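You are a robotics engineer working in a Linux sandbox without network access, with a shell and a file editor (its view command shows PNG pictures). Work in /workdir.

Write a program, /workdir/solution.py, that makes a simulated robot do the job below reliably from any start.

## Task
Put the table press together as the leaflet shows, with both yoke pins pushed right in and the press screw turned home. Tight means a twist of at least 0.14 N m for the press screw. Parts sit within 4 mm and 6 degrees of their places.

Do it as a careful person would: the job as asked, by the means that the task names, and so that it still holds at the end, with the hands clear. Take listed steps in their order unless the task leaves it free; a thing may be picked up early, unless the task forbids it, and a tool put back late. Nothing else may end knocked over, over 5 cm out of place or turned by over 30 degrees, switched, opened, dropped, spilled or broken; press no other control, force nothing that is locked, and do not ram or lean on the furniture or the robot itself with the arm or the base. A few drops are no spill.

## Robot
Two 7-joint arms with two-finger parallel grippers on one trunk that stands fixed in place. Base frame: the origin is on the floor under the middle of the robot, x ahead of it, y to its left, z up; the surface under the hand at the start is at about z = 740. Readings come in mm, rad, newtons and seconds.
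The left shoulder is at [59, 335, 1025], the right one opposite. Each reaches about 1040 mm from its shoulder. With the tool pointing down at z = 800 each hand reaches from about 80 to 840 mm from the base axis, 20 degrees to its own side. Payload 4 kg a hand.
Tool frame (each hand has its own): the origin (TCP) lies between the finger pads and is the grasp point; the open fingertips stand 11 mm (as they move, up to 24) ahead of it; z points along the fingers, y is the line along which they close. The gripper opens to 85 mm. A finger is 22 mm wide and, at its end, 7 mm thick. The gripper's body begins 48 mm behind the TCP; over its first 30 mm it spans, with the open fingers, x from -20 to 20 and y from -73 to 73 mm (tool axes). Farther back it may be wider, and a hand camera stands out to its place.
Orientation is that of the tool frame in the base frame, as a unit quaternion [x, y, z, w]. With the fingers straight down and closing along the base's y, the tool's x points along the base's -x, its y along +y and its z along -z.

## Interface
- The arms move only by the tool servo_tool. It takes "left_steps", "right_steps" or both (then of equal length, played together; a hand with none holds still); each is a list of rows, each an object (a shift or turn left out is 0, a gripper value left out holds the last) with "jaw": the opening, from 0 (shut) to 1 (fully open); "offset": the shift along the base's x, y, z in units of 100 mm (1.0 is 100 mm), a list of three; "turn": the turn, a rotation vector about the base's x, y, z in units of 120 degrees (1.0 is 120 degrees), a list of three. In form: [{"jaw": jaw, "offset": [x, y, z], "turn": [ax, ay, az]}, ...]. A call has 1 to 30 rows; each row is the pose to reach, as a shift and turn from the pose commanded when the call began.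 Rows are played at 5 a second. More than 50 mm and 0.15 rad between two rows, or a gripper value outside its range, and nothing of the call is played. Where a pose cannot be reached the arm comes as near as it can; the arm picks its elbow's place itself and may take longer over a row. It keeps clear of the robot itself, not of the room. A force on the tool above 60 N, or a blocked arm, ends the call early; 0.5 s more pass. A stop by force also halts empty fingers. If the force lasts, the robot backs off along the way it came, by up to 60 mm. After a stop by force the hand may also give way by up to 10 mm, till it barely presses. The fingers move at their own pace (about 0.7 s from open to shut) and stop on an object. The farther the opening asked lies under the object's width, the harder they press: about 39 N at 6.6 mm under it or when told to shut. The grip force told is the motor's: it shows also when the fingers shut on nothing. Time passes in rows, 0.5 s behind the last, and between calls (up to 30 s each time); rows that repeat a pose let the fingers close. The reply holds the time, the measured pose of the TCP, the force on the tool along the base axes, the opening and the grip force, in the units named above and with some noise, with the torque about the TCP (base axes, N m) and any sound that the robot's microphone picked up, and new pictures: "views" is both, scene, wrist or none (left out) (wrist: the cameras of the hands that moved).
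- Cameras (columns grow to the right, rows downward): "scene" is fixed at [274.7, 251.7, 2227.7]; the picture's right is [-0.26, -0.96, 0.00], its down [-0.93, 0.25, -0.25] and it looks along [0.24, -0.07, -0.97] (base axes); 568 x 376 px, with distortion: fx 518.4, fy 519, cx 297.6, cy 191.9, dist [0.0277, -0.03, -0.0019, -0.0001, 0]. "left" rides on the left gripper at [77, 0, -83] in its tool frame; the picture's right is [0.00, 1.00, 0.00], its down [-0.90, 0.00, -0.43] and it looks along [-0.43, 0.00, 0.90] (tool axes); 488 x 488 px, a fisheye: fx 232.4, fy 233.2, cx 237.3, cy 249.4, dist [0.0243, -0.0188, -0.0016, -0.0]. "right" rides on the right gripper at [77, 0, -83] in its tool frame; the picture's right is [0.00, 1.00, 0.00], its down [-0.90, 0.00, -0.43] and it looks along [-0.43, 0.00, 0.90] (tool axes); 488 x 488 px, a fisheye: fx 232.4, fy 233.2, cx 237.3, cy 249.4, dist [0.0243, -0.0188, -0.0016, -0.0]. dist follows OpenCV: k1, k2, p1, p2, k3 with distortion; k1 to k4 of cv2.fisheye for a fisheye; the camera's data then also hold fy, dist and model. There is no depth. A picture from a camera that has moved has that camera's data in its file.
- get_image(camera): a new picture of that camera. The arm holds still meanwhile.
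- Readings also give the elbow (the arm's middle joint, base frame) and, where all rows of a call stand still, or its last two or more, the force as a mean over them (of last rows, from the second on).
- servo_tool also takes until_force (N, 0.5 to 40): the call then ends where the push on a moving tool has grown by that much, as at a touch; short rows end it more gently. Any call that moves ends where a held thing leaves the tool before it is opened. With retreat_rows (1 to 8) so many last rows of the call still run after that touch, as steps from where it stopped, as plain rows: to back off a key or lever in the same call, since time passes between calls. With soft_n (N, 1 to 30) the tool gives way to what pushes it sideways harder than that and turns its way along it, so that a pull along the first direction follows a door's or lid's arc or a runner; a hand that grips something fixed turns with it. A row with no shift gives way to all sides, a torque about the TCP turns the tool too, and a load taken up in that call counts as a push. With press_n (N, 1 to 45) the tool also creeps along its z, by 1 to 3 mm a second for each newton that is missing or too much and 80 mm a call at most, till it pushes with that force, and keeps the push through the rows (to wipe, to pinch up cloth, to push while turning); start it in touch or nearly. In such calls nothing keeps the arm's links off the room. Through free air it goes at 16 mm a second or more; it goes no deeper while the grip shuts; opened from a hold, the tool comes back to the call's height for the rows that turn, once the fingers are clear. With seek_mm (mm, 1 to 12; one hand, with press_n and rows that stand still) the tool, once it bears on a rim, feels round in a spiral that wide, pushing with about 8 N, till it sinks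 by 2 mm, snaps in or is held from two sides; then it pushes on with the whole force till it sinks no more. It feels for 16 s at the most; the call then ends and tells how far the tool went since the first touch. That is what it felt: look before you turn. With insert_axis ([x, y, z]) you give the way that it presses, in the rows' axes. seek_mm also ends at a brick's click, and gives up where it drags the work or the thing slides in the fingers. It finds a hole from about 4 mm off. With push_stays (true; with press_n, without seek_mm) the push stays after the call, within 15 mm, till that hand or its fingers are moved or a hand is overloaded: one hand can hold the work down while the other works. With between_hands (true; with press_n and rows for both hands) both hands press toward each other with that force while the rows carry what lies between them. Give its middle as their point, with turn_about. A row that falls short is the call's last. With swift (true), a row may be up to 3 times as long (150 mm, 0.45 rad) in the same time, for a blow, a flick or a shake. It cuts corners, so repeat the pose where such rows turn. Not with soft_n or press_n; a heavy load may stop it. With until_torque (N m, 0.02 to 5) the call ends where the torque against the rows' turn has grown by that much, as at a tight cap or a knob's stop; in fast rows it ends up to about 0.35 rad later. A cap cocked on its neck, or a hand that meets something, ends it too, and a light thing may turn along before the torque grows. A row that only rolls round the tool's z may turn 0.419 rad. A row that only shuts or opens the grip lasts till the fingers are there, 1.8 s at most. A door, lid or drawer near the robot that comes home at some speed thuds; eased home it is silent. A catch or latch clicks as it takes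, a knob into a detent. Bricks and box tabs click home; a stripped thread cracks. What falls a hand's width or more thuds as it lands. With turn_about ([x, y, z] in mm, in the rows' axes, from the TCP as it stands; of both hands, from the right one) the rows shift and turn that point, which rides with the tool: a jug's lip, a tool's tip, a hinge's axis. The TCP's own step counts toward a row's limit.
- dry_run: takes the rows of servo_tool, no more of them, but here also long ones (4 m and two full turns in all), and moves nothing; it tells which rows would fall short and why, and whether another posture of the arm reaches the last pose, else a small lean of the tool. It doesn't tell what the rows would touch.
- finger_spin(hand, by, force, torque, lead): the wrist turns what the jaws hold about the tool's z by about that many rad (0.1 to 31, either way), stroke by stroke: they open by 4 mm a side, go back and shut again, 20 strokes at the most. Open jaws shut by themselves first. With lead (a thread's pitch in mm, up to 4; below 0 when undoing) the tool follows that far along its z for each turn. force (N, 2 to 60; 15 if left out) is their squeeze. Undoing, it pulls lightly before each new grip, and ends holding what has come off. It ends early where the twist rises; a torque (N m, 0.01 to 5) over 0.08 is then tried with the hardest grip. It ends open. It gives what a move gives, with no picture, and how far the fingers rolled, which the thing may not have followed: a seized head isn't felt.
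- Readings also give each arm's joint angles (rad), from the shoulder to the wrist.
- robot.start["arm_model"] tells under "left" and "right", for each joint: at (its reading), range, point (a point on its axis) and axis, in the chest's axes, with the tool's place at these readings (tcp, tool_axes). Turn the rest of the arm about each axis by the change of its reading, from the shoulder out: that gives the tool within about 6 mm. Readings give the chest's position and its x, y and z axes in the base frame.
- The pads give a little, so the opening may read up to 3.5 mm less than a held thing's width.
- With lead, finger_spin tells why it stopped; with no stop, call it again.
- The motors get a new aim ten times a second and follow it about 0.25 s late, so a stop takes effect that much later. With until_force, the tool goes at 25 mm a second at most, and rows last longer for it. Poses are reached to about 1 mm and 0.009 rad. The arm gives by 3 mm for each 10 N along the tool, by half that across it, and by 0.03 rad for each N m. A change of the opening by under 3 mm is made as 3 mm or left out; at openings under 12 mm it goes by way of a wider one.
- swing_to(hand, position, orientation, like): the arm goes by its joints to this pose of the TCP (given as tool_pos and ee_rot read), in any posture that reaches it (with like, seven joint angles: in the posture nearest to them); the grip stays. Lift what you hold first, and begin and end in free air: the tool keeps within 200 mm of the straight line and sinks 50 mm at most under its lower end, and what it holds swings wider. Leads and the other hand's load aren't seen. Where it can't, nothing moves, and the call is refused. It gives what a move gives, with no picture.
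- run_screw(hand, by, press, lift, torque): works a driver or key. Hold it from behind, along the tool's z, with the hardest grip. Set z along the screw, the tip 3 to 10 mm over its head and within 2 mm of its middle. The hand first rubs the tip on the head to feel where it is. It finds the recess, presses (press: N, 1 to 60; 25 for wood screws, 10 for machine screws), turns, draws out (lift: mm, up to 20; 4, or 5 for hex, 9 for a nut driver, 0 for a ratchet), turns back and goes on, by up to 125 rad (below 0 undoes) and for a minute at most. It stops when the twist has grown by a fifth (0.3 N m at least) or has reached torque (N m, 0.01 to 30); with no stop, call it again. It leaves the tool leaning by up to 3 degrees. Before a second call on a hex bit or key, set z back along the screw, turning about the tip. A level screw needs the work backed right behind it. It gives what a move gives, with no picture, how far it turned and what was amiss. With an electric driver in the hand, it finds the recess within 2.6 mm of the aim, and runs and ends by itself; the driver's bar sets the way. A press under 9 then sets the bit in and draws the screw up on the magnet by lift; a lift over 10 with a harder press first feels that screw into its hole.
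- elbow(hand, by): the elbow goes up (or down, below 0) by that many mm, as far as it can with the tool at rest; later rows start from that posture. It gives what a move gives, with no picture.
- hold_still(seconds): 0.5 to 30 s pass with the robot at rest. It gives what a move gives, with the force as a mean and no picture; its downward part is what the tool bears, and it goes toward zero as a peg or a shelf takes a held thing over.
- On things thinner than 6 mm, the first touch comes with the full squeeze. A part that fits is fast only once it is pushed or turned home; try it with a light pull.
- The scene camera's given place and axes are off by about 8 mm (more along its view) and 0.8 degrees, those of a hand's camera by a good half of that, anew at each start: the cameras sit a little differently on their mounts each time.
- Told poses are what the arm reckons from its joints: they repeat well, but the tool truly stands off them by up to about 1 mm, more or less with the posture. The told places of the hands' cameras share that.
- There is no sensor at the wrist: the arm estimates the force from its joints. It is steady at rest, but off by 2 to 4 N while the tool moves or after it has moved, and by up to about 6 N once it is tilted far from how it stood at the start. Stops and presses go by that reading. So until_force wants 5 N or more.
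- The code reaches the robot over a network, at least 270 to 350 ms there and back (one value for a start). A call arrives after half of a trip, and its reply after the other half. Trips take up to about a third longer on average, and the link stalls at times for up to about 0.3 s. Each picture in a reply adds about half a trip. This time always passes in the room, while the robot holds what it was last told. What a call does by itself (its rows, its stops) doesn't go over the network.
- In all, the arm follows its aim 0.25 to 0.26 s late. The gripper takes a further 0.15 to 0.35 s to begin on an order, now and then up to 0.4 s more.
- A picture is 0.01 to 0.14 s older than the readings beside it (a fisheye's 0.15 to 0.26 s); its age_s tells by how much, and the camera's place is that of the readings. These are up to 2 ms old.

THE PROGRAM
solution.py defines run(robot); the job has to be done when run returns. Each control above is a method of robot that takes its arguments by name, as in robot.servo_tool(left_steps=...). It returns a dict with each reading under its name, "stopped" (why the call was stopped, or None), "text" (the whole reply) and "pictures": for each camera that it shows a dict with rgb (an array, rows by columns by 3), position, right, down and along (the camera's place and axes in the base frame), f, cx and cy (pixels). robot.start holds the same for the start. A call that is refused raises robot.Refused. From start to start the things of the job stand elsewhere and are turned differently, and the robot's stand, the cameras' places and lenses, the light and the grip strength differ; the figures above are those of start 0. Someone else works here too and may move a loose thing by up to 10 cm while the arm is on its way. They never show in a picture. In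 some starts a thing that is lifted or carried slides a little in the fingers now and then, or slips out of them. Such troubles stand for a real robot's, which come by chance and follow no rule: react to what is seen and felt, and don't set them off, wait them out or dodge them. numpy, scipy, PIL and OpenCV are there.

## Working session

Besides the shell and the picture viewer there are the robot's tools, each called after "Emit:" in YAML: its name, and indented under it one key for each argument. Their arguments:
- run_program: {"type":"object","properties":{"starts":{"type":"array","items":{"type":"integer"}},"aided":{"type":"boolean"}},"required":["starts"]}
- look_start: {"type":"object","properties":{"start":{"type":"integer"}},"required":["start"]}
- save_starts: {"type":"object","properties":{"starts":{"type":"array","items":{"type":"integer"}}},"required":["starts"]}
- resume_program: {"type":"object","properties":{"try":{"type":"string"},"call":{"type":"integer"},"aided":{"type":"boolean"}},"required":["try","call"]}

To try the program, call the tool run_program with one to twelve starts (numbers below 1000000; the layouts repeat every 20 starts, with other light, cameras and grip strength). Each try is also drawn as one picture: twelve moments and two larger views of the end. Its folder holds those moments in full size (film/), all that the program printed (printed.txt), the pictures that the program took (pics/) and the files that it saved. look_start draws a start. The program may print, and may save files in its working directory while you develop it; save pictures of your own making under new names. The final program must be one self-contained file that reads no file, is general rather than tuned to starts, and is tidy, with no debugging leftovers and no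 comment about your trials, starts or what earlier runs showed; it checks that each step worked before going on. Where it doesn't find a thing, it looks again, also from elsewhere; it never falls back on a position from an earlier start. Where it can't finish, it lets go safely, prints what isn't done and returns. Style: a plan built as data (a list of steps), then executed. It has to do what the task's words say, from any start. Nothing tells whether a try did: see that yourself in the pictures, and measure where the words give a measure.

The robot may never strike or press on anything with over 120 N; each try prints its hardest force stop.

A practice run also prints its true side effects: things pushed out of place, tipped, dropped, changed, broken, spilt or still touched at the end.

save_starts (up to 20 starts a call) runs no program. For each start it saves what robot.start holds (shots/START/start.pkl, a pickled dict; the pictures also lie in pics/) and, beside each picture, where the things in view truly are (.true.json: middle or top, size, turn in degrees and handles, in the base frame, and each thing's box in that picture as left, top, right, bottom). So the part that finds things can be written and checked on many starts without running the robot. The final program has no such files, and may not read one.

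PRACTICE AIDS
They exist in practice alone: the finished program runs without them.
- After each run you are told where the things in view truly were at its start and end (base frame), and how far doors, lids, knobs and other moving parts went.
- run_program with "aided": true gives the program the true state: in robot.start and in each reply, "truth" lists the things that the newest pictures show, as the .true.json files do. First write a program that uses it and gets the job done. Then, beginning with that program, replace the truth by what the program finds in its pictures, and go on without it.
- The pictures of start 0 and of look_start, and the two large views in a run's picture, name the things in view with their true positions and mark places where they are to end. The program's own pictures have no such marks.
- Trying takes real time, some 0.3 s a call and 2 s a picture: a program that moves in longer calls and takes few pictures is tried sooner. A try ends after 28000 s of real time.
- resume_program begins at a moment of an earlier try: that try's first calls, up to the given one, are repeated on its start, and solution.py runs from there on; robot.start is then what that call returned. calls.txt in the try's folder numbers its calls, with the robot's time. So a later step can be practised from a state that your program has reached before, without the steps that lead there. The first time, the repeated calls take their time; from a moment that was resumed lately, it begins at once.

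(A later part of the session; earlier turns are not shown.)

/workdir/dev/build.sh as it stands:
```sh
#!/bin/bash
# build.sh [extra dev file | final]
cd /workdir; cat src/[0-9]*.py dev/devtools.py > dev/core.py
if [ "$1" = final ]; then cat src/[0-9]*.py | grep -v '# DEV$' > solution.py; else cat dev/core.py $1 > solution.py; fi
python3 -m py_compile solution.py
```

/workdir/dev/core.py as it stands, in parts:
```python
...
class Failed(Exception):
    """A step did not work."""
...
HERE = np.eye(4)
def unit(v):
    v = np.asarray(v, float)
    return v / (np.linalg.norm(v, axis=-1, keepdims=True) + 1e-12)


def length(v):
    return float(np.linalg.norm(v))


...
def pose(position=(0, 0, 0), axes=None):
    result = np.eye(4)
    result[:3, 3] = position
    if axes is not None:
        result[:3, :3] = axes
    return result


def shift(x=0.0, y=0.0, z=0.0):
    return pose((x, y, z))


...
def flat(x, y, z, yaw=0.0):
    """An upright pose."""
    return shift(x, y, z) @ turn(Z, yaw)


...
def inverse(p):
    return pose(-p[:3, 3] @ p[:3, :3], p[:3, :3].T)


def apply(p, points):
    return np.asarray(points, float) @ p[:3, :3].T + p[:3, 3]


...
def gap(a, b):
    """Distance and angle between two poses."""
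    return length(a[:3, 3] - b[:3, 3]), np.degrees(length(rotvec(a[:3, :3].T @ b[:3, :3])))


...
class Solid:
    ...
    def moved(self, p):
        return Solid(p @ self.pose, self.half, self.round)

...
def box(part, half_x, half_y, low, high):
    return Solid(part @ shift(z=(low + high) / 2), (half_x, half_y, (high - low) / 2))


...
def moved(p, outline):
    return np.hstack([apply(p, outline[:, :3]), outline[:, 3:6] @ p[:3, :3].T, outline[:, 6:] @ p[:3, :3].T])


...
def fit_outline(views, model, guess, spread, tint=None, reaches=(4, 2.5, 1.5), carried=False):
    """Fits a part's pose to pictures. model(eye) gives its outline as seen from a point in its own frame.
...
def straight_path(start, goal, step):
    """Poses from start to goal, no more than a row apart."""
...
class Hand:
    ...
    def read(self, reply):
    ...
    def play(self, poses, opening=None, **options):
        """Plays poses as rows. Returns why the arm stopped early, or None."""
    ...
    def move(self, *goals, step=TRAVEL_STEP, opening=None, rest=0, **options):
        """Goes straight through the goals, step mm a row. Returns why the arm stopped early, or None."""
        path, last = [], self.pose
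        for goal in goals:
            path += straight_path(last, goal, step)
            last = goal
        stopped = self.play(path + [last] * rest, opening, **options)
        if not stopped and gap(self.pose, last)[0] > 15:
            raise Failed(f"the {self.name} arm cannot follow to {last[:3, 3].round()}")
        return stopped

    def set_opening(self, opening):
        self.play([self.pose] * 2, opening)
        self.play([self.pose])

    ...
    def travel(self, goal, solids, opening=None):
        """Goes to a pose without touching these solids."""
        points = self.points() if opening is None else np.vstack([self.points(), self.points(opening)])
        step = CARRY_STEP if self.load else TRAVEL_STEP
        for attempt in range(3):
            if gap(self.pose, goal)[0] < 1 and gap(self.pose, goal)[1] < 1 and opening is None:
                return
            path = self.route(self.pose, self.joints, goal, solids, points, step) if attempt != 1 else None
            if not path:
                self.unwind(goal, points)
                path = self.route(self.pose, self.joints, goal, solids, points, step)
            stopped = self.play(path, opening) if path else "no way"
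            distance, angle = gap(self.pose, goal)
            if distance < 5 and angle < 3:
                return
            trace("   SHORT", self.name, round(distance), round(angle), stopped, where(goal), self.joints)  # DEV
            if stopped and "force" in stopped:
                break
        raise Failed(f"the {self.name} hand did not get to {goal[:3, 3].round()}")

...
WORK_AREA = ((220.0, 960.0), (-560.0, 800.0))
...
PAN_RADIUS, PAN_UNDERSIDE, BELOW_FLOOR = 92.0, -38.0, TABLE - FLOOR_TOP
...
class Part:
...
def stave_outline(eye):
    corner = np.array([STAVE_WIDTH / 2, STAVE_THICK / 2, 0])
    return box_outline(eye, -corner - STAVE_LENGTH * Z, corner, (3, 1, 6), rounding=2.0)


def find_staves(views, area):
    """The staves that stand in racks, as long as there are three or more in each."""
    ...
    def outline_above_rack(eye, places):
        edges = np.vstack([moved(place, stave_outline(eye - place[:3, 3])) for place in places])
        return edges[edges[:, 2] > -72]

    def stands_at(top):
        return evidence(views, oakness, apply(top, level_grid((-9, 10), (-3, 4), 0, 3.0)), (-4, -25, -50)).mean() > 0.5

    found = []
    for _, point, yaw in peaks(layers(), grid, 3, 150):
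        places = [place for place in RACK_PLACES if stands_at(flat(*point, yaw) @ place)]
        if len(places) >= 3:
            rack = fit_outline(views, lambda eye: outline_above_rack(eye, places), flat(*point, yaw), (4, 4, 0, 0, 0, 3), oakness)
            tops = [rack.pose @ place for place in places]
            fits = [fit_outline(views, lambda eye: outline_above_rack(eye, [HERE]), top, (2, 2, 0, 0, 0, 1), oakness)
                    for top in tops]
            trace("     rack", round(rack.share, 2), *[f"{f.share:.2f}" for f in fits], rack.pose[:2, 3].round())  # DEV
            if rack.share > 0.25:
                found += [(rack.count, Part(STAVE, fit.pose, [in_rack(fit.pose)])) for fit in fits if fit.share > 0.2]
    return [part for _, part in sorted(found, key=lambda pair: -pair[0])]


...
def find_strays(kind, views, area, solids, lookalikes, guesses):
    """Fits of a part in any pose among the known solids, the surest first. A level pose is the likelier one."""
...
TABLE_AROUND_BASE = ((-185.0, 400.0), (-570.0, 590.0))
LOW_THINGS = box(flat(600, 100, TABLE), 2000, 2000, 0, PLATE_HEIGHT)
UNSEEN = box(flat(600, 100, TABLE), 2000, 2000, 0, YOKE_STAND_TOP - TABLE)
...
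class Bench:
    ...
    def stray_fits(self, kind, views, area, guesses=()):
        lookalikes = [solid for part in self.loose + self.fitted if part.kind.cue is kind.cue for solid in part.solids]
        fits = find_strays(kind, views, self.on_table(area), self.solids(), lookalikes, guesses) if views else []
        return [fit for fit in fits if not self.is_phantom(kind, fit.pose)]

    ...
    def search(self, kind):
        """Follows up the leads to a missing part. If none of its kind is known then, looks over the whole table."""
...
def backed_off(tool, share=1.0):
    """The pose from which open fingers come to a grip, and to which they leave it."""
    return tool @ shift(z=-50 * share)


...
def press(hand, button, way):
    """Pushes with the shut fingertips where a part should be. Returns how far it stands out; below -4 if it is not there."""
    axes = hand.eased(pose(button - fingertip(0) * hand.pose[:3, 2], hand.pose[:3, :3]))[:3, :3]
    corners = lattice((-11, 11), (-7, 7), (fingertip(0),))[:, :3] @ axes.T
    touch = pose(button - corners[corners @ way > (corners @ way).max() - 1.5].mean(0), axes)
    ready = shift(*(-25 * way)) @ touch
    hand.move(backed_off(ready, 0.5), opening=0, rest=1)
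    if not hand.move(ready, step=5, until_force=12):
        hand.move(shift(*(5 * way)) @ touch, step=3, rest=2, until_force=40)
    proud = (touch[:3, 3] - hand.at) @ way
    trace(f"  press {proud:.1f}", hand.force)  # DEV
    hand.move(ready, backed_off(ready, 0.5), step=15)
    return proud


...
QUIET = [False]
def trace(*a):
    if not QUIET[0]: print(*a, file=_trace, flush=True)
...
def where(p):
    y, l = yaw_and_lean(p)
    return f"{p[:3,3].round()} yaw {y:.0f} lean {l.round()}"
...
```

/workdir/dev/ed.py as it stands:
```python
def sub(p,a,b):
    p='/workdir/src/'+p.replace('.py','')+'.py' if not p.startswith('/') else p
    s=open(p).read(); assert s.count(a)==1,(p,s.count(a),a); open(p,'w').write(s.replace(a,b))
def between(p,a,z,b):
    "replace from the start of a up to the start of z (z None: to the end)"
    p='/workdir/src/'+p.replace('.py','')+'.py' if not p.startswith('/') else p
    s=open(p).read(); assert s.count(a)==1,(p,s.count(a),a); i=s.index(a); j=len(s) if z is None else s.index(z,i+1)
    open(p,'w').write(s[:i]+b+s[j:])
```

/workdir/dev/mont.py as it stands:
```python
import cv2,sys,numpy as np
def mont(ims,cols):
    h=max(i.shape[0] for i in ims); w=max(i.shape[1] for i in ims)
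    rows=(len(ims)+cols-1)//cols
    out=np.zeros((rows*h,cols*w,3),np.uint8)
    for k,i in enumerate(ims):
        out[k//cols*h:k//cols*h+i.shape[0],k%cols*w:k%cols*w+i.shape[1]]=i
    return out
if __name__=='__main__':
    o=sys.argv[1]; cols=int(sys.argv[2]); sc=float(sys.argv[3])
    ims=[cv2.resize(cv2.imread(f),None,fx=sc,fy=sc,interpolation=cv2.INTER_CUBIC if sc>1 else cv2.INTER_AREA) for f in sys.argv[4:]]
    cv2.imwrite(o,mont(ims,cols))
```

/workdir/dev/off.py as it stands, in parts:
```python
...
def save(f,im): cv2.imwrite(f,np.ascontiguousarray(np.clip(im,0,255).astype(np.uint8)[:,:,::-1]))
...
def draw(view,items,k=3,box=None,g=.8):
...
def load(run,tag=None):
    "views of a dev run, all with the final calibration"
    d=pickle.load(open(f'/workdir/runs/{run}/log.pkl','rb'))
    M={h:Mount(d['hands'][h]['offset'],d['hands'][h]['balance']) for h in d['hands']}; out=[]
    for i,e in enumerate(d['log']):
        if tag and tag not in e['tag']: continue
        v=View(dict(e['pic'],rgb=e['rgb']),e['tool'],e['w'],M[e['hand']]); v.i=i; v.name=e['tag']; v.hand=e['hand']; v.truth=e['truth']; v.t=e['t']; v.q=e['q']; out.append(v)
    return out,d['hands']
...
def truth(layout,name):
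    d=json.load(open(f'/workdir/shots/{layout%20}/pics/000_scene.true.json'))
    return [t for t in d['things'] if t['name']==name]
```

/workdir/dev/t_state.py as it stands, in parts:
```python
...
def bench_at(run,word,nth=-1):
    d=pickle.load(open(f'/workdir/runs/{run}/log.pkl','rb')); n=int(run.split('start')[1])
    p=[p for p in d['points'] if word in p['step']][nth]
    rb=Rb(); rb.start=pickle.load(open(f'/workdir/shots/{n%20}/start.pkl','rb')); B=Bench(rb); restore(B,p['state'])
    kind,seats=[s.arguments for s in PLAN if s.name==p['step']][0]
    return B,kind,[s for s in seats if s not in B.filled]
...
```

View /workdir/v/a.png

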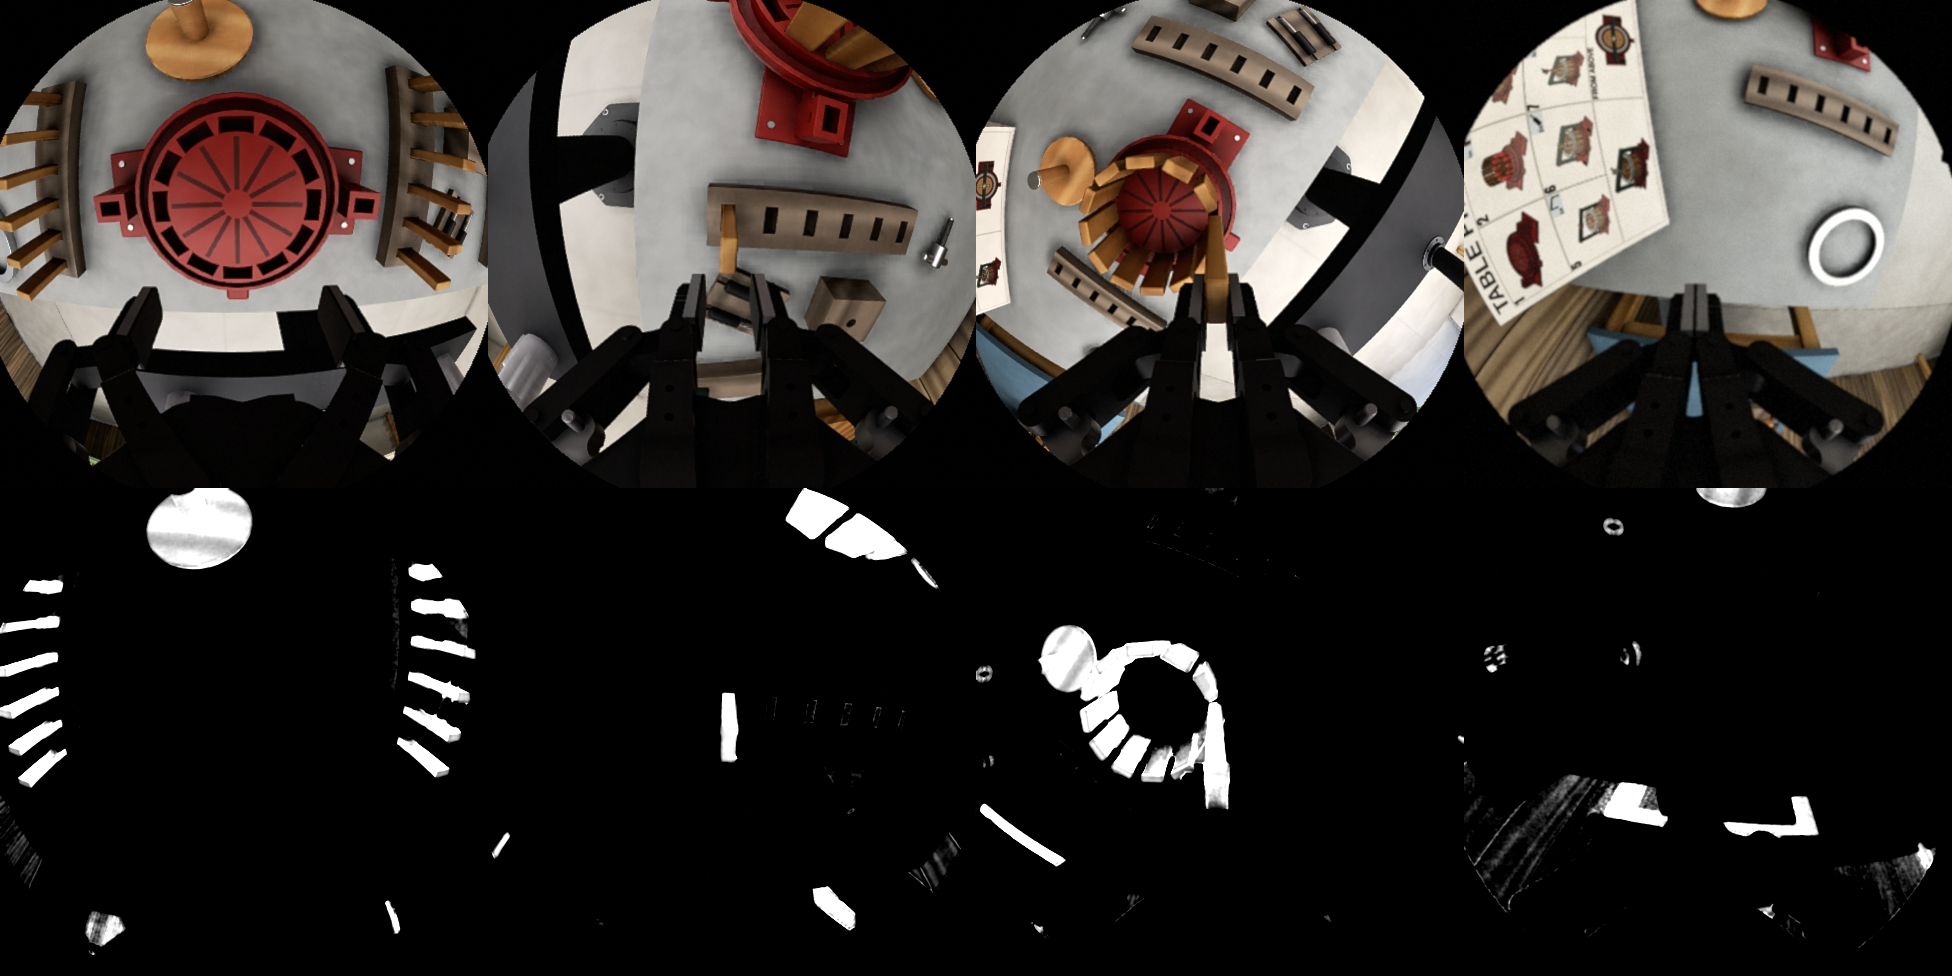

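```bash
cd /workdir; cat > dev/stavestat.py <<'EOF'
"per stave: errors along its width before/after the close look, the in-hand correction, pecks"
import sys,re; sys.path.insert(0,'/workdir/dev')
from off import *
rows=[]
for r in sorted(sum((glob.glob(f'/workdir/runs/{n}_*') for n in sys.argv[1:]),[])):
    run=r.split('/')[-1]; L=int(run.split('start')[1])%20
    T=np.array([t['centre'][:2] for t in truth(L,'oak stave')]); log=pickle.load(open(r+'/log.pkl','rb'))['log']
    for blk in open(r+'/trace.txt').read().split('STEP ')[1:]:
        if not blk.startswith('stand stave') or 'INJECT' in blk or 'DETOUR' in blk: continue
        m=re.search(r'pre #(\d+) (\S+)',blk); h=re.search(r'held #(\d+) (\S+) (\d+)',blk)
        if not m or not h: continue
        e=log[int(m[1])]; a,b=e['truth']['pre']; k=np.linalg.norm(T-a[:2,3],axis=1).argmin()
        if abs(a[2,3]-846)>1 or length(T[k]-a[:2,3])>20: continue
        tx=unit(e['tool'][:2,0]); g,f=log[int(h[1])]['truth']['held']; foot=lambda p: apply(p,(0,0,-100))
        n=len(re.findall('peck',blk)); ok='TROUBLE' not in blk
        rows.append((run,int(blk.split()[2]),int(m[1]),int(h[1]),(a[:2,3]-T[k])@tx,(b[:2,3]-T[k])@tx,(foot(f)-foot(g))[0],(foot(f)-foot(g))[1],float(h[2]),int(h[3]),n,ok))
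pickle.dump(rows,open('/tmp/rows.pkl','wb'))
A=np.array([r[4:] for r in rows],float); print(len(A),'pecks',np.bincount(A[:,6].astype(int)))
print('guess err',A[:,0].mean(),A[:,0].std(),'pre err',A[:,1].mean(),A[:,1].std(),'held dx',A[:,2].mean(),A[:,2].std(),'dy',A[:,3].mean(),A[:,3].std(),'corr',np.corrcoef(A[:,1],A[:,2])[0,1])
for r in rows:
    if r[10]>3 or abs(r[5])>2.4 or abs(r[6])>2: print(*[f'{x:.1f}' if isinstance(x,float) else x for x in r])
EOF
export OMP_NUM_THREADS=1; python3 dev/stavestat.py 022 023 025
```

```text
412 pecks [  0 303  65   9   0   7  10   7   3   2   0   0   1   1   0   1   1   0   0   0   0   0   0   0   0   0   0   1   0   1]
guess err -0.1680989954219883 1.4698265844519318 pre err -0.008163566394998706 0.9546951680819483 held dx 0.031176975718768263 1.0124527920613404 dy 0.05074412149822175 0.27977346821937343 corr -0.2546664936413013
022_start67 1 17 18 1.0 -0.9 -2.2 0.3 0.4 6 1 True
022_start67 11 37 38 -0.8 -3.1 1.5 -0.1 0.5 14 2 True
022_start67 12 39 40 -0.9 -0.6 -1.4 0.2 0.5 9 7 True
022_start68 8 31 32 -0.4 -0.7 -1.3 0.4 0.6 11 8 True
022_start68 11 38 39 -1.1 -0.4 -0.9 -0.2 0.1 1 7 True
022_start69 10 35 36 -1.5 -0.0 -0.5 0.3 0.6 11 7 True
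022_start72 2 19 20 0.7 0.4 -1.8 -0.2 0.6 12 9 True
022_start72 3 22 23 0.5 0.7 4.1 -0.0 0.6 18 27 True
022_start72 12 42 43 -0.9 -0.8 2.1 -0.5 0.5 13 1 True
022_start74 1 17 18 -0.2 -0.0 -4.1 0.1 0.9 14 9 True
022_start74 10 36 37 -0.2 0.4 0.8 0.5 0.5 10 5 True
022_start75 9 33 34 0.3 -0.5 2.0 0.5 0.5 15 1 True
022_start75 11 37 38 1.2 -0.6 1.0 0.4 0.6 14 6 True
023_start76 2 19 20 -0.6 -0.0 -1.6 -0.1 0.8 16 6 True
023_start77 10 35 36 -1.2 -2.5 1.6 -0.3 0.7 21 1 True
023_start78 8 68 69 -0.3 0.2 2.0 0.4 0.6 14 8 True
023_start79 3 21 22 -2.1 -3.1 1.0 0.1 0.5 7 1 True
023_start79 9 47 48 -0.8 -3.3 1.2 0.4 0.8 20 7 True
023_start80 4 23 24 3.4 1.4 5.2 0.3 0.6 18 16 True
023_start80 12 49 50 -0.4 -0.5 1.1 0.3 0.4 14 6 True
023_start81 12 53 54 -2.6 0.5 1.8 0.4 0.5 17 5 True
023_start83 12 53 54 0.2 0.6 -0.7 -0.1 0.5 10 7 True
023_start86 12 67 68 0.5 -0.1 0.0 -0.2 0.1 3 7 True
023_start93 3 21 22 0.2 -4.0 3.1 0.2 0.7 22 2 True
023_start93 12 48 49 -0.4 0.4 0.9 -0.5 0.4 8 6 True
025_start100 1 17 18 0.7 -0.3 -2.3 -0.3 0.6 9 2 True
025_start100 7 29 30 0.2 0.7 3.0 -0.4 0.4 14 3 True
025_start100 10 35 36 -0.4 -0.4 1.3 0.7 0.7 20 5 True
025_start100 11 37 38 0.2 0.3 -1.1 -0.2 0.3 7 6 True
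025_start100 12 39 40 1.6 0.7 0.4 -0.3 0.3 7 6 True
025_start102 10 35 36 0.9 1.7 -2.6 0.3 0.1 2 1 True
025_start102 11 37 38 0.4 0.9 -2.0 0.0 0.6 11 1 True
025_start103 11 37 38 1.7 -0.1 2.5 0.1 0.2 4 1 True
025_start103 12 39 40 -1.0 -0.9 -1.0 -0.0 0.7 12 6 True
025_start104 2 19 20 1.3 -4.7 0.9 0.0 0.6 17 8 True
025_start104 12 40 41 0.2 -0.4 4.6 0.4 0.6 18 15 False
025_start105 9 33 34 -0.4 -0.6 -1.5 0.5 0.6 12 12 True
025_start105 11 38 39 -0.2 0.9 -0.8 0.3 0.7 13 6 True
025_start106 12 39 40 -8.5 -7.7 1.6 0.4 0.2 7 29 False
025_start107 11 51 52 -0.8 -3.9 1.5 0.3 0.7 20 1 True
025_start108 7 29 30 -0.1 0.1 1.0 -0.6 0.5 9 6 True
025_start108 12 39 40 1.9 1.3 -1.0 -0.4 0.4 8 5 True
025_start109 7 29 30 0.2 -0.0 -0.5 0.0 0.6 12 5 True
025_start109 12 39 40 0.9 -0.7 0.7 -0.2 0.5 12 5 True
025_start110 8 45 46 -0.5 0.1 1.0 -0.5 0.5 9 7 True
025_start110 9 47 48 0.2 -0.2 -1.3 -0.3 0.3 7 13 True
025_start110 11 52 53 0.1 0.3 0.7 0.1 0.5 11 5 True
025_start111 11 37 38 -1.5 -1.6 -0.9 0.3 0.6 11 6 True
```

```bash
cd /workdir; cat > /tmp/a.py <<'EOF'
import sys,re; sys.path.insert(0,'/workdir/dev')
from off import *
rows=[]
for r in sorted(sum((glob.glob(f'/workdir/runs/{n}_*') for n in ('022','023','025')),[])):
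    log=pickle.load(open(r+'/log.pkl','rb'))['log']
    for blk in open(r+'/trace.txt').read().split('STEP ')[1:]:
        if not blk.startswith('stand stave') or 'INJECT' in blk or 'DETOUR' in blk or 'TROUBLE' in blk: continue
        hs=re.findall(r'held #(\d+)',blk); ps=re.findall(r'peck \[(.*?)\].*then.*\] \[(.*?)\]',blk)
        if len(hs)!=1 or not ps: continue
        g,f=log[int(hs[0])]['truth']['held']; tool=log[int(hs[0])]['tool']
        o=np.array(ps[-1][0].split(),float); e=np.array(ps[-1][1].split(),float)
        off=np.array([o[0]+o[1],o[0]-o[1],0])/2**.5; R=(tool@f)[:3,:3]; off=off@R      # stave axes
        c=(apply(f,(0,0,-100))-apply(g,(0,0,-100)))@f[:3,:3]
        s=np.sign(f[0,0]); rows.append([s*off[0],s*off[1],s*e[0],s*e[1],s*c[0],s*c[1],len(re.findall('peck',blk))])
A=np.array(rows); print(len(A))
print('peck offset   ',A[:,:2].mean(0),A[:,:2].std(0))
print('final with    ',A[:,2:4].mean(0),A[:,2:4].std(0))
W=A[:,2:4]-A[:,4:6]; print('final without ',W.mean(0),W.std(0))
M=A[A[:,6]>=3]; print('multi-peck: offset',np.abs(M[:,:2]).mean(0),'without look',np.abs(M[:,:2]-M[:,4:6]).mean(0))
for m in M: print(m[:2].round(1),m[4:6].round(1),'->',(m[:2]-m[4:6]).round(1),int(m[6]),end=' | ')
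print(); S=A[A[:,6]==1]; print('first-peck successes: corrections',np.percentile(np.abs(S[:,4]),[50,80,95,99]),np.percentile(np.abs(S[:,5]),[50,80,95,99]))
EOF
python3 /tmp/a.py
```

```text
405
peck offset    [-0.04 -0.06] [0.5  0.47]
final with     [ 0.18 -0.09] [0.66 0.53]
final without  [ 0.15 -0.05] [1.07 0.65]
multi-peck: offset [0.95 0.86] without look [1.11 0.89]
[0.4 1.4] [1.2 0. ] -> [-0.8  1.3] 3 | [-1.  1.] [-1.4 -0.2] -> [0.4 1.2] 7 | [ 0.4 -1.4] [-0.9  0.2] -> [ 1.2 -1.5] 7 | [-1.4 -0.3] [-0.5 -0.3] -> [-0.9 -0. ] 7 | [1.3 0.4] [ 0.8 -0.5] -> [0.6 0.9] 5 | [ 0.4 -1.3] [ 1.  -0.4] -> [-0.6 -0.9] 6 | [-1. -1.] [-1.6  0.1] -> [ 0.6 -1.1] 6 | [1.4 0.4] [-1.5  0.2] -> [2.8 0.1] 3 | [-1.3  0.4] [ 0.8 -0.2] -> [-2.1  0.6] 3 | [-1. -1.] [ 1.2 -0.4] -> [-2.2 -0.6] 7 | [ 1. -1.] [ 1.1 -0.3] -> [-0.1 -0.7] 6 | [1.3 0.4] [ 1.8 -0.4] -> [-0.5  0.8] 5 | [-0.4 -1.4] [-0.7  0.1] -> [ 0.3 -1.4] 7 | [-0.4 -1.4] [0.  0.2] -> [-0.4 -1.5] 7 | [ 1. -1.] [0.9 0.5] -> [ 0.1 -1.5] 6 | [-1.  1.] [3.  0.4] -> [-4.   0.6] 3 | [-0.4 -1.4] [ 1.3 -0.7] -> [-1.6 -0.7] 5 | [ 1.4 -0.4] [-1.1  0.2] -> [ 2.4 -0.5] 6 | [ 1. -1.] [0.4 0.3] -> [ 0.6 -1.2] 6 | [1. 1.] [-0.1  0. ] -> [1.1 0.9] 3 | [1.3 0.4] [0.5 0.4] -> [ 0.8 -0.1] 3 | [ 1.4 -0.4] [0.1 0.2] -> [ 1.3 -0.6] 3 | [1. 1.] [-1.4 -0.4] -> [2.4 1.4] 3 | [-1.4 -0.4] [-1.  0.] -> [-0.3 -0.4] 6 | [-1. -1.] [-0.8 -0.3] -> [-0.2 -0.7] 6 | [-1.  1.] [-1.6 -0.4] -> [0.6 1.4] 3 | [-0.4 -1.3] [1.  0.6] -> [-1.3 -1.9] 6 | [1.4 0.4] [-1.   0.4] -> [ 2.4 -0.1] 5 | [1.4 0.4] [-0.5 -0. ] -> [1.8 0.4] 5 | [ 0.4 -1.4] [0.7 0.2] -> [-0.4 -1.5] 5 | [ 0.4 -1.4] [1.  0.5] -> [-0.6 -1.9] 7 | [ 1. -1.] [ 0.7 -0.1] -> [ 0.3 -0.9] 5 | [-1.4 -0.4] [-0.9 -0.3] -> [-0.5 -0. ] 6 | 
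first-peck successes: corrections [0.52 1.08 1.76 2.1 ] [0.2  0.38 0.56 0.74]
```

```bash
cd /workdir; cat src/65_stray.py; cat dev/t_stray.py; grep -n "JOB stave\|SLIP\|TROUBLE" runs/025_start1{02,07,10}/trace.txt | grep -A3 SLIP | cut -c1-220
```

```text
# ---------------------------------------------------------------- parts that lie anyhow

VOXEL, HIGHEST_STRAY, UNSURE = 3.0, 200.0, 0.3


class Carving:
    """For each voxel over an area of the table, how well all pictures agree that it looks like a kind of part."""

    def __init__(self, views, area, cue, solids, lookalikes):
        layers = [level_grid(*area, z, VOXEL) for z in np.arange(TABLE + 1, TABLE + HIGHEST_STRAY, VOXEL)]
        self.voxels = np.array(layers, np.float32).transpose(2, 1, 0, 3)
        total, count = 0.0, 0
        for view in views:
            planes = np.dstack([cue(view.smooth * view.mount.balance), view.sight(solids, lookalikes)]).astype(np.float32)
            uv = view.project(self.voxels).astype(np.float32).reshape(len(self.voxels), -1, 2)
            value, sight = cv2.remap(planes, uv, None, cv2.INTER_LINEAR).reshape(*self.voxels.shape[:3], 2).T
            seen = np.linalg.norm(self.voxels - view.eye, axis=-1).T < sight + 2
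            total, count = total + seen * np.log(value + 0.1), count + seen
        self.values = (np.exp((total + 0.7 * np.log(UNSURE + 0.1)) / (count + 0.7)) - 0.1).T.copy()
        likely = np.flatnonzero(self.values > UNSURE / 2)
        points = self.voxels.reshape(-1, 3)[likely]
        for solid in solids:
            near = np.flatnonzero(((points > solid.bounds[0]) & (points < solid.bounds[1])).all(1))
            self.values.flat[likely[near[solid.distance(points[near]) < -2]]] = 0

    def covers(self, point):
        return ((self.voxels[0, 0, 0] < point) & (point < self.voxels[-1, -1, -1])).all()

    def at(self, points):
        index = np.rint((points - self.voxels[0, 0, 0]) / VOXEL).astype(int)
        inside = ((index >= 0) & (index < self.values.shape)).all(-1)
        return inside * self.values.take(np.ravel_multi_index(np.moveaxis(index, -1, 0), self.values.shape, "clip"))


def likely_poses(kind, carving, count=8):
    """Poses of a part that suit the carving, by hill climbing from many random ones."""
    random = np.random.default_rng(0)
    probes, weights = kind.probes[:, :3] - kind.middle, kind.probes[:, 3] / kind.probes[:, 3].clip(0).sum()

    def scores(middles, axes):
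        return carving.at(middles[..., None, :] + probes @ axes.swapaxes(-1, -2)) @ weights

    def turns(vectors):
        return Rotation.from_rotvec(vectors.reshape(-1, 3), degrees=True).as_matrix().reshape(*vectors.shape, 3)

    odds, many = (carving.values.ravel().astype(float) - UNSURE).clip(0) ** 4 + 1e-30, 120000
    axes = turns(random.uniform(0, 360, (many, 1)) * Z) @ turns(random.normal(0, 30, (many, 3)) * random.random((many, 1)))
    axes = axes @ random.choice(np.array(kind.rests)[:, :3, :3], many)
    middles = carving.voxels.reshape(-1, 3)[random.choice(len(odds), many, p=odds / odds.sum())]
    middles = middles - (axes @ random.choice(probes[weights > 0], many)[..., None])[..., 0]
    best = np.argsort(-scores(middles, axes))[:600]
    middles, axes, each = middles[best], axes[best], np.arange(len(best))
    for stride in np.geomspace(7, 0.7, 16):
        steps = random.normal(0, stride, (len(each), 14, 6)) * (np.arange(14) > 0)[:, None]
        middles = middles[:, None] + steps[..., :3]
        axes = turns(steps[..., 3:] * 50 / np.abs(probes).max()) @ axes[:, None]
        best = scores(middles, axes).argmax(1)
        middles, axes = middles[each, best], axes[each, best]
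    found = []
    for k in np.argsort(-scores(middles, axes)):
        guess = pose(middles[k], axes[k]) @ shift(*-kind.middle)
        if len(found) < count and all(kind.distance(guess, other) > 7 for other in found):
            found.append(guess)
    return found


def settled(kind, guess):
    """The poses near this one in which a part rests squarely on something level."""
    middle, found = apply(guess, kind.middle), []
    for rest in kind.rests:
        up = max(((guess @ like)[:3, :3] @ rest[2, :3] for like in kind.alike), key=lambda axis: axis[2])
        if angle_between(up, Z) < 60:
            upright = turn(unit(np.cross(up, Z)), angle_between(up, Z))
            found.append(shift(*middle) @ upright @ shift(*-middle) @ guess)
    return found


def find_strays(kind, views, area, solids, lookalikes, guesses):
    """Fits of a part in any pose among the known solids, the surest first. A level pose is the likelier one."""
    carving = Carving(views, area, kind.cue, solids, [solid.grown(3) for solid in lookalikes])

    def fitted(guess, tilt):
        for _ in range(2):
            fit = refit(views, kind, guess, (3, 3, 3, tilt, tilt, 6), solids, pose(apply(guess, kind.middle)),
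                        reaches=(5, 3.5, 2.5, 1.5))
            guess = shift(z=max(0.0, TABLE - apply(fit.pose, kind.points)[:, 2].min())) @ fit.pose
        return fit.weight * (1 if tilt else 1.25), replace(fit, pose=guess)

    fits = sorted((fitted(guess, 5) for guess in [*guesses, *likely_poses(kind, carving)]), key=lambda pair: -pair[0])
    fits += [fitted(guess, 0) for _, fit in fits[:4] for guess in settled(kind, fit.pose)]
    fits = [fit for _, fit in sorted(fits, key=lambda pair: -pair[0]) if carving.covers(apply(fit.pose, kind.middle))]
    trace("     stray", kind.name, *[f"{f.crisp:.2f}/{f.count} {apply(f.pose, kind.middle).round()}" for f in fits[:3]])  # DEV
    return fits
"t_stray.py kindword [starts]: the stray finder on the drop pictures"
import sys; sys.path.insert(0,'/workdir/dev')
from off import *
class Rb: pass
def cases(word,starts=None,batch='021'):
    for d in sorted(glob.glob(f'/workdir/runs/{batch}_*')):
        r=d.split('/')[-1]; n=int(r.split('start')[1])
        if starts and n not in starts: continue
        vs,H=load(r); P=pickle.load(open(d+'/log.pkl','rb'))['points']
        for p in P:
            if p['step'].startswith('drop') and p['step'].endswith(word):
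                rb=Rb(); rb.start=pickle.load(open(f'/workdir/shots/{n%20}/start.pkl','rb')); B=Bench(rb); restore(B,p['state'])
                B.fixtures=[s for s in B.fixtures if not s.round]
                low=lambda ss:[box(on_table(s.pose),25,26,0,24) if tuple(s.half)==(25,26,15) else s for s in ss]
                B.fixtures=low(B.fixtures)
                for q in B.loose: q.fixture=low(q.fixture)
                V=[v for v in vs if v.name==p['step']]
                if not V: continue
                T={}
                for v in V:
                    t=v.truth.get('things') or []
                    for x in (t['things'] if isinstance(t,dict) else t): T[x['name'],tuple(np.round(np.array(x['centre'])/6))]=x
                kind=[k for k in COUNTS if k.name.endswith(word)][0]
                yield f"{n}.{p['step'].split()[1]}",B,kind,V,p['at'],[x for x in T.values() if x['name'].endswith(word)]
if __name__=='__main__':
  QUIET[0]=True; ims=[]; res={}
  for name,B,kind,V,at,T in cases(sys.argv[1],list(map(int,sys.argv[2:]))):
    t=time.time(); area=at[:2,None]+[-200,200]
    T=[x for x in T if not any(length(p.middle-x['centre'])<25 and x['tilt']<10+80*(kind is PIN) for p in B.of_kind(kind))]
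    solids=[s for s in B.solids() if s is not UNSEEN]
    like=[s for p in B.loose+B.fitted if p.kind.cue is kind.cue for s in p.solids]
    F=find_strays(kind,V,B.on_table(area),solids,like,[])
    def err(f): return min([length(apply(f.pose,kind.middle)-x['centre']) for x in T],default=999)
    print(name,f"{time.time()-t:.0f}s",[x['tilt'] for x in T][:3],'|',*[f"{f.crisp:.2f}/{f.count} e{err(f):.0f}" for f in F[:2]],F[0].pose[2,:3].round(2),flush=True)
    res[name]=[(f.pose,f.share,f.count,err(f)) for f in F]
    v=max(V,key=lambda v:v.shows(apply(F[0].pose,kind.points)).mean())
    im=draw(v,[(F[0].pose,kind.outline)],k=2,box=130 if kind is not YOKE else 250); im=cv2.resize(im,(260,260),interpolation=cv2.INTER_AREA); cv2.putText(im,name,(5,20),0,.6,(255,255,0),2); ims.append(im)
  save(f'/workdir/v/s_{sys.argv[1]}.png',mont(ims,6)); pickle.dump(res,open(f'/tmp/stray_{sys.argv[1]}.pkl','wb'))
runs/025_start102/trace.txt:141:SLIP stave [ 375.  -11. 1002.] yaw -151 lean [-0. -1.] from [ 371.12 -158.77  796.  ]
runs/025_start102/trace.txt:152:JOB stave left cost 33 0 w 11.0 take [599. 101. 838.] yaw -175 lean [-0.  0.] put [375.  70. 883.] yaw 90 lean [0. 0.]
runs/025_start107/trace.txt:32:JOB stave left cost 31 0 w 11.0 take [715. 372. 844.] yaw 86 lean [0. 0.] put [589. 106. 883.] yaw 180 lean [-0.  0.]
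runs/025_start107/trace.txt:41:JOB stave left cost 30 0 w 11.0 take [673. 375. 844.] yaw 86 lean [0. 0.] put [654. 170. 883.] yaw -90 lean [-0. -0.]
--
runs/025_start107/trace.txt:83:SLIP stave [ 556.  102. 1003.] yaw 56 lean [0. 0.] from [553.47 -53.48 796.  ]
runs/025_start107/trace.txt:94:JOB stave left cost 29 0 w 11.0 take [502.  20. 838.] yaw 90 lean [ 0. -0.] put [558. 225. 883.] yaw -150 lean [-0. -0.]
runs/025_start107/trace.txt:103:JOB stave left cost 29 0 w 11.0 take [547. 384. 844.] yaw 86 lean [0. 0.] put [590. 234. 883.] yaw 180 lean [-0.  0.]
runs/025_start107/trace.txt:112:JOB stave left cost 31 0 w 11.0 take [512. -53. 844.] yaw 89 lean [0. 0.] put [557. 114. 883.] yaw 150 lean [-0.  0.]
--
runs/025_start110/trace.txt:91:SLIP stave [528.   9. 973.] yaw 151 lean [ 0. -0.] from [620.27 -84.37 796.  ]
runs/025_start110/trace.txt:102:JOB stave left cost 30 0 w 11.0 take [615. 119. 839.] yaw 171 lean [-0. -0.] put [385. 152. 883.] yaw 60 lean [0. 0.]
runs/025_start110/trace.txt:111:JOB stave right cost 29 0 w 11.0 take [578. -86. 844.] yaw 93 lean [-0.  0.] put [386.  89. 883.] yaw 120 lean [-0.  0.]
runs/025_start110/trace.txt:126:JOB stave right cost 30 0 w 11.0 take [536. -89. 844.] yaw 93 lean [-0.  0.] put [410.  65. 883.] yaw 150 lean [-0.  0.]
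```

```bash
cd /workdir; cp -r src bak/src_025; cat > /tmp/e.py <<'EOF'
import sys; sys.path.insert(0,'dev')
from ed import *
# what lies beyond the table
sub('70_bench','''LOW_THINGS =''','''OFF_TABLE = [box(shift(*middle), 1000, 1000, BELOW_FLOOR - 1, BELOW_FLOOR) for middle in ((-1185, 0), (0, -1600), (0, 1600))]
LOW_THINGS =''')
sub('70_bench','''        fits = find_strays(''','''        lookalikes += [solid.moved(self.base) for solid in OFF_TABLE]
        fits = find_strays(''')
# the aim
sub('40_hand','''    def set_opening(self''','''    def ease_off(self):
        """Rows count from the last aim, and that lies beyond the hand for as long as it presses on something."""
        for _ in range(4):
            if length(self.force) > 15:
                self.play(straight_path(self.pose, shift(*15 * unit(self.force)) @ self.pose, 8))

    def set_opening(self''')
sub('40_hand','''        for attempt in range(3):
''','''        for attempt in range(3):
            self.ease_off()
''')
sub('40_hand','''        if not stopped and gap(self.pose, last)[0] > 15:
            raise Failed(f"the {self.name} arm cannot follow to {last[:3, 3].round()}")
        return stopped''','''        if not stopped and gap(self.pose, last)[0] > 15:
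            if "until_force" not in options or length(self.force) < 15:
                raise Failed(f"the {self.name} arm cannot follow to {last[:3, 3].round()}")
            stopped = "held back"
        return stopped''')
sub('80_fit','''    hand.move(ready, backed_off(ready, 0.5), step=15)''','''    hand.ease_off()
    hand.move(ready, backed_off(ready, 0.5), step=15)''')
# racks
sub('60_parts','''            rack = fit_outline(views, lambda eye: outline_above_rack(eye, places), flat(*point, yaw), (4, 4, 0, 0, 0, 3), oakness)
''','''            rack = max((fit_outline(views, lambda eye: outline_above_rack(eye, places), flat(*point, yaw + spin) @ shift(x=aside),
                                    (4, 4, 0, 0, 0, 3), oakness, reaches=(4, 4, 2.5, 2.5, 1.5))
                        for spin, aside in itertools.product((0, -3, 3), (0, -4, 4))), key=lambda fit: fit.count)
''')
EOF
python3 /tmp/e.py; dev/build.sh; export OMP_NUM_THREADS=1
cat > /tmp/a.py <<'EOF'
import sys; sys.path.insert(0,'/workdir/dev')
from t_state import *
B,kind,seats=bench_at('025_start106','stave 12',1)
vs,H=load('025_start106','tour stave'); x,y=B.base[:2,3]
G=[vs[:4]]
for k in range(4,len(vs)):
    if vs[k].i==vs[k-1].i+1 and vs[k].hand==vs[k-1].hand and vs[k] not in G[0] and G[-1][-1] is vs[k-1]: G[-1].append(vs[k])
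    else: G.append([vs[k]])
for g in G[:4]:
    side=1 if g[0].hand=='left' else -1; print(g[0].hand,[v.i for v in g])
    B.stray_fits(kind,g,(WORK_AREA[0],sorted((y-side*70,y+side*900))))
EOF
cat > /tmp/b.py <<'EOF'
import sys; sys.path.insert(0,'/workdir/dev')
from off import *
QUIET[0]=True
for run in ('025_start106','025_start101','025_start102','025_start103','023_start80','023_start82','023_start77','023_start78','022_start66','022_start71'):
    vs,H=load(run,'start'); L=int(run.split('start')[1])%20; T=np.array([t['centre'][:2] for t in truth(L,'oak stave')]); out=[]
    for hand,side in (('right',-1),('left',1)):
        g=[v for v in vs if v.hand==hand][-4:]; y=H[hand]['base'][1,3]; t=time.time()
        P=find_staves(g,(WORK_AREA[0],sorted((y-side*70,y+side*600))))[:6]
        E=np.array([(p.pose[:2,3]-T[np.linalg.norm(T-p.pose[:2,3],axis=1).argmin()])@p.pose[:2,:2] for p in P]); out+=[len(P),np.abs(E).max(0).round(1),f'{time.time()-t:.0f}s']
    print(run,*out,flush=True)
EOF
python3 /tmp/a.py > /tmp/a.out & python3 /tmp/b.py; wait; cat /tmp/a.out
```

```text
025_start106 6 [8.4 2.1] 2s 6 [1.8 1.4] 3s
025_start101 6 [1.7 2.4] 2s 6 [4.5 2.6] 3s
025_start102 6 [3.2 1.6] 2s 6 [1.4 1.7] 2s
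025_start103 6 [1.7 0.5] 2s 6 [2.6 0.9] 3s
023_start80 6 [1.1 1.4] 2s 6 [4.1 2. ] 2s
023_start82 6 [4.8 2.1] 2s 6 [2.3 2. ] 2s
023_start77 6 [1.8 0.8] 2s 6 [3.6 1.4] 2s
023_start78 6 [2.6 3.1] 2s 6 [1.2 0.6] 2s
022_start66 6 [1.2 0.5] 2s 6 [5.  1.7] 2s
022_start71 6 [1.7 1.8] 2s 6 [3.3 2.2] 2s
left [43, 44, 45, 46]
     stray stave 0.90/52 [423. 178. 895.] 0.57/45 [407. 183. 876.] 0.62/36 [418. 181. 894.]
right [55, 56, 57, 58]
     stray stave 0.51/99 [391. 107. 755.] 0.44/88 [390. 107. 746.] 0.41/98 [395. 104. 753.]
left [67, 68, 69, 70, 71]
     stray stave 0.42/49 [347. 176. 879.] 0.41/47 [344. 174. 891.] 0.41/47 [351. 172. 872.]
right [84, 85, 86, 87, 88]
     stray stave 0.38/48 [345. 155. 887.] 0.29/46 [362. 131. 863.] 0.28/44 [358. 142. 867.]
```

```bash
cd /workdir; cat > /tmp/b.py <<'EOF'
import sys; sys.path.insert(0,'/workdir/dev')
from off import *
QUIET[0]=True; ims=[]
for run,hand,side in (('025_start106','right',-1),('023_start82','right',-1),('025_start101','left',1)):
    vs,H=load(run,'start'); L=int(run.split('start')[1])%20; y=H[hand]['base'][1,3]
    T=[flat(*t['centre'][:2],846,t['yaw']) for t in truth(L,'oak stave') if (t['centre'][1]-y)*side>0]
    g=[v for v in vs if v.hand==hand][-4:]; m=lambda eye: (lambda o:o[o[:,2]>-72])(stave_outline(eye))
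    print(run,H[hand]['offset'])
    for v in g:
        ims.append(draw(v,[(T[0]@HERE,lambda eye: np.vstack([moved(inverse(T[0])@t,m(apply(inverse(t)@T[0],eye))) for t in T])[::2])],k=2,box=240))
        f=fit_outline([v],lambda eye: np.vstack([moved(inverse(T[2])@t,m(apply(inverse(t)@T[2],eye))) for t in T]),T[2],(6,6,0,0,0,3),oakness,reaches=(5,4,2.5,1.5))
        print('  ',where(v.tool),round(f.share,2),(f.pose[:2,3]-T[2][:2,3]).round(1),v.q)
save('/workdir/v/a.png',mont(ims,4))
EOF
python3 /tmp/b.py
```

```text
025_start106 [-3.12  1.91  1.01  0.23  0.83 -0.71]
   [ 450.   50. 1032.] yaw -90 lean [ 0. -0.] 0.73 [2.8 2.6] [ 0.41  0.7  -0.81  1.07  0.49  1.54  0.48]
   [ 639.   70. 1030.] yaw -90 lean [14.  8.] 0.81 [ 4.4 -3. ] [ 0.4   0.89 -0.71  0.7   0.62  1.41  0.73]
   [ 689. -163. 1032.] yaw -90 lean [4. 1.] 0.79 [-1.2 -5.4] [ 0.09  0.93 -0.72  0.57  0.58  1.69  1.12]
   [ 450. -159. 1033.] yaw -90 lean [-0. -0.] 0.77 [-2.3  1.9] [-0.2   0.45 -0.93  1.52  0.36  1.36  0.81]
023_start82 [-5.4   1.93 -9.66  0.08  1.06 -0.55]
   [ 401. -100. 1033.] yaw -90 lean [ 0. -0.] 0.8 [1.3 0. ] [ 0.1   0.34 -0.69  1.57  0.23  1.31  0.76]
   [ 641.  -48. 1033.] yaw -90 lean [4. 2.] 0.73 [ 2.7 -2.4] [ 0.31  0.88 -0.54  0.6   0.42  1.65  0.97]
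   [ 660. -310. 1033.] yaw -90 lean [ 0. -0.] 0.78 [ 1.2 -3.8] [-0.17  0.81 -0.57  0.78  0.41  1.64  1.35]
   [ 401. -310. 1033.] yaw -90 lean [-0. -0.] 0.65 [-0.1 -1.1] [-0.58  0.16 -0.73  1.77  0.11  1.25  1.39]
025_start101 [ 0.31  1.76  5.68 -0.12  0.17  0.65]
   [ 449.  339. 1033.] yaw 90 lean [-0.  0.] 0.86 [ 0.7 -2.3] [-0.41  0.25 -0.5   1.65  0.13  1.28  1.47]
   [ 689.  279. 1032.] yaw 90 lean [4. 0.] 0.75 [1.2 0. ] [-0.05  0.81 -0.41  0.73  0.31  1.58  1.35]
   [ 672.  534. 1027.] yaw 90 lean [7. 3.] 0.91 [-1.6  0.4] [-0.48  0.79 -0.44  0.81  0.34  1.46  1.74]
   [ 448.  549. 1032.] yaw 90 lean [ 0. -0.] 0.75 [-2.2 -1.9] [-0.86  0.39 -0.5   1.47  0.18  1.33  1.92]
```

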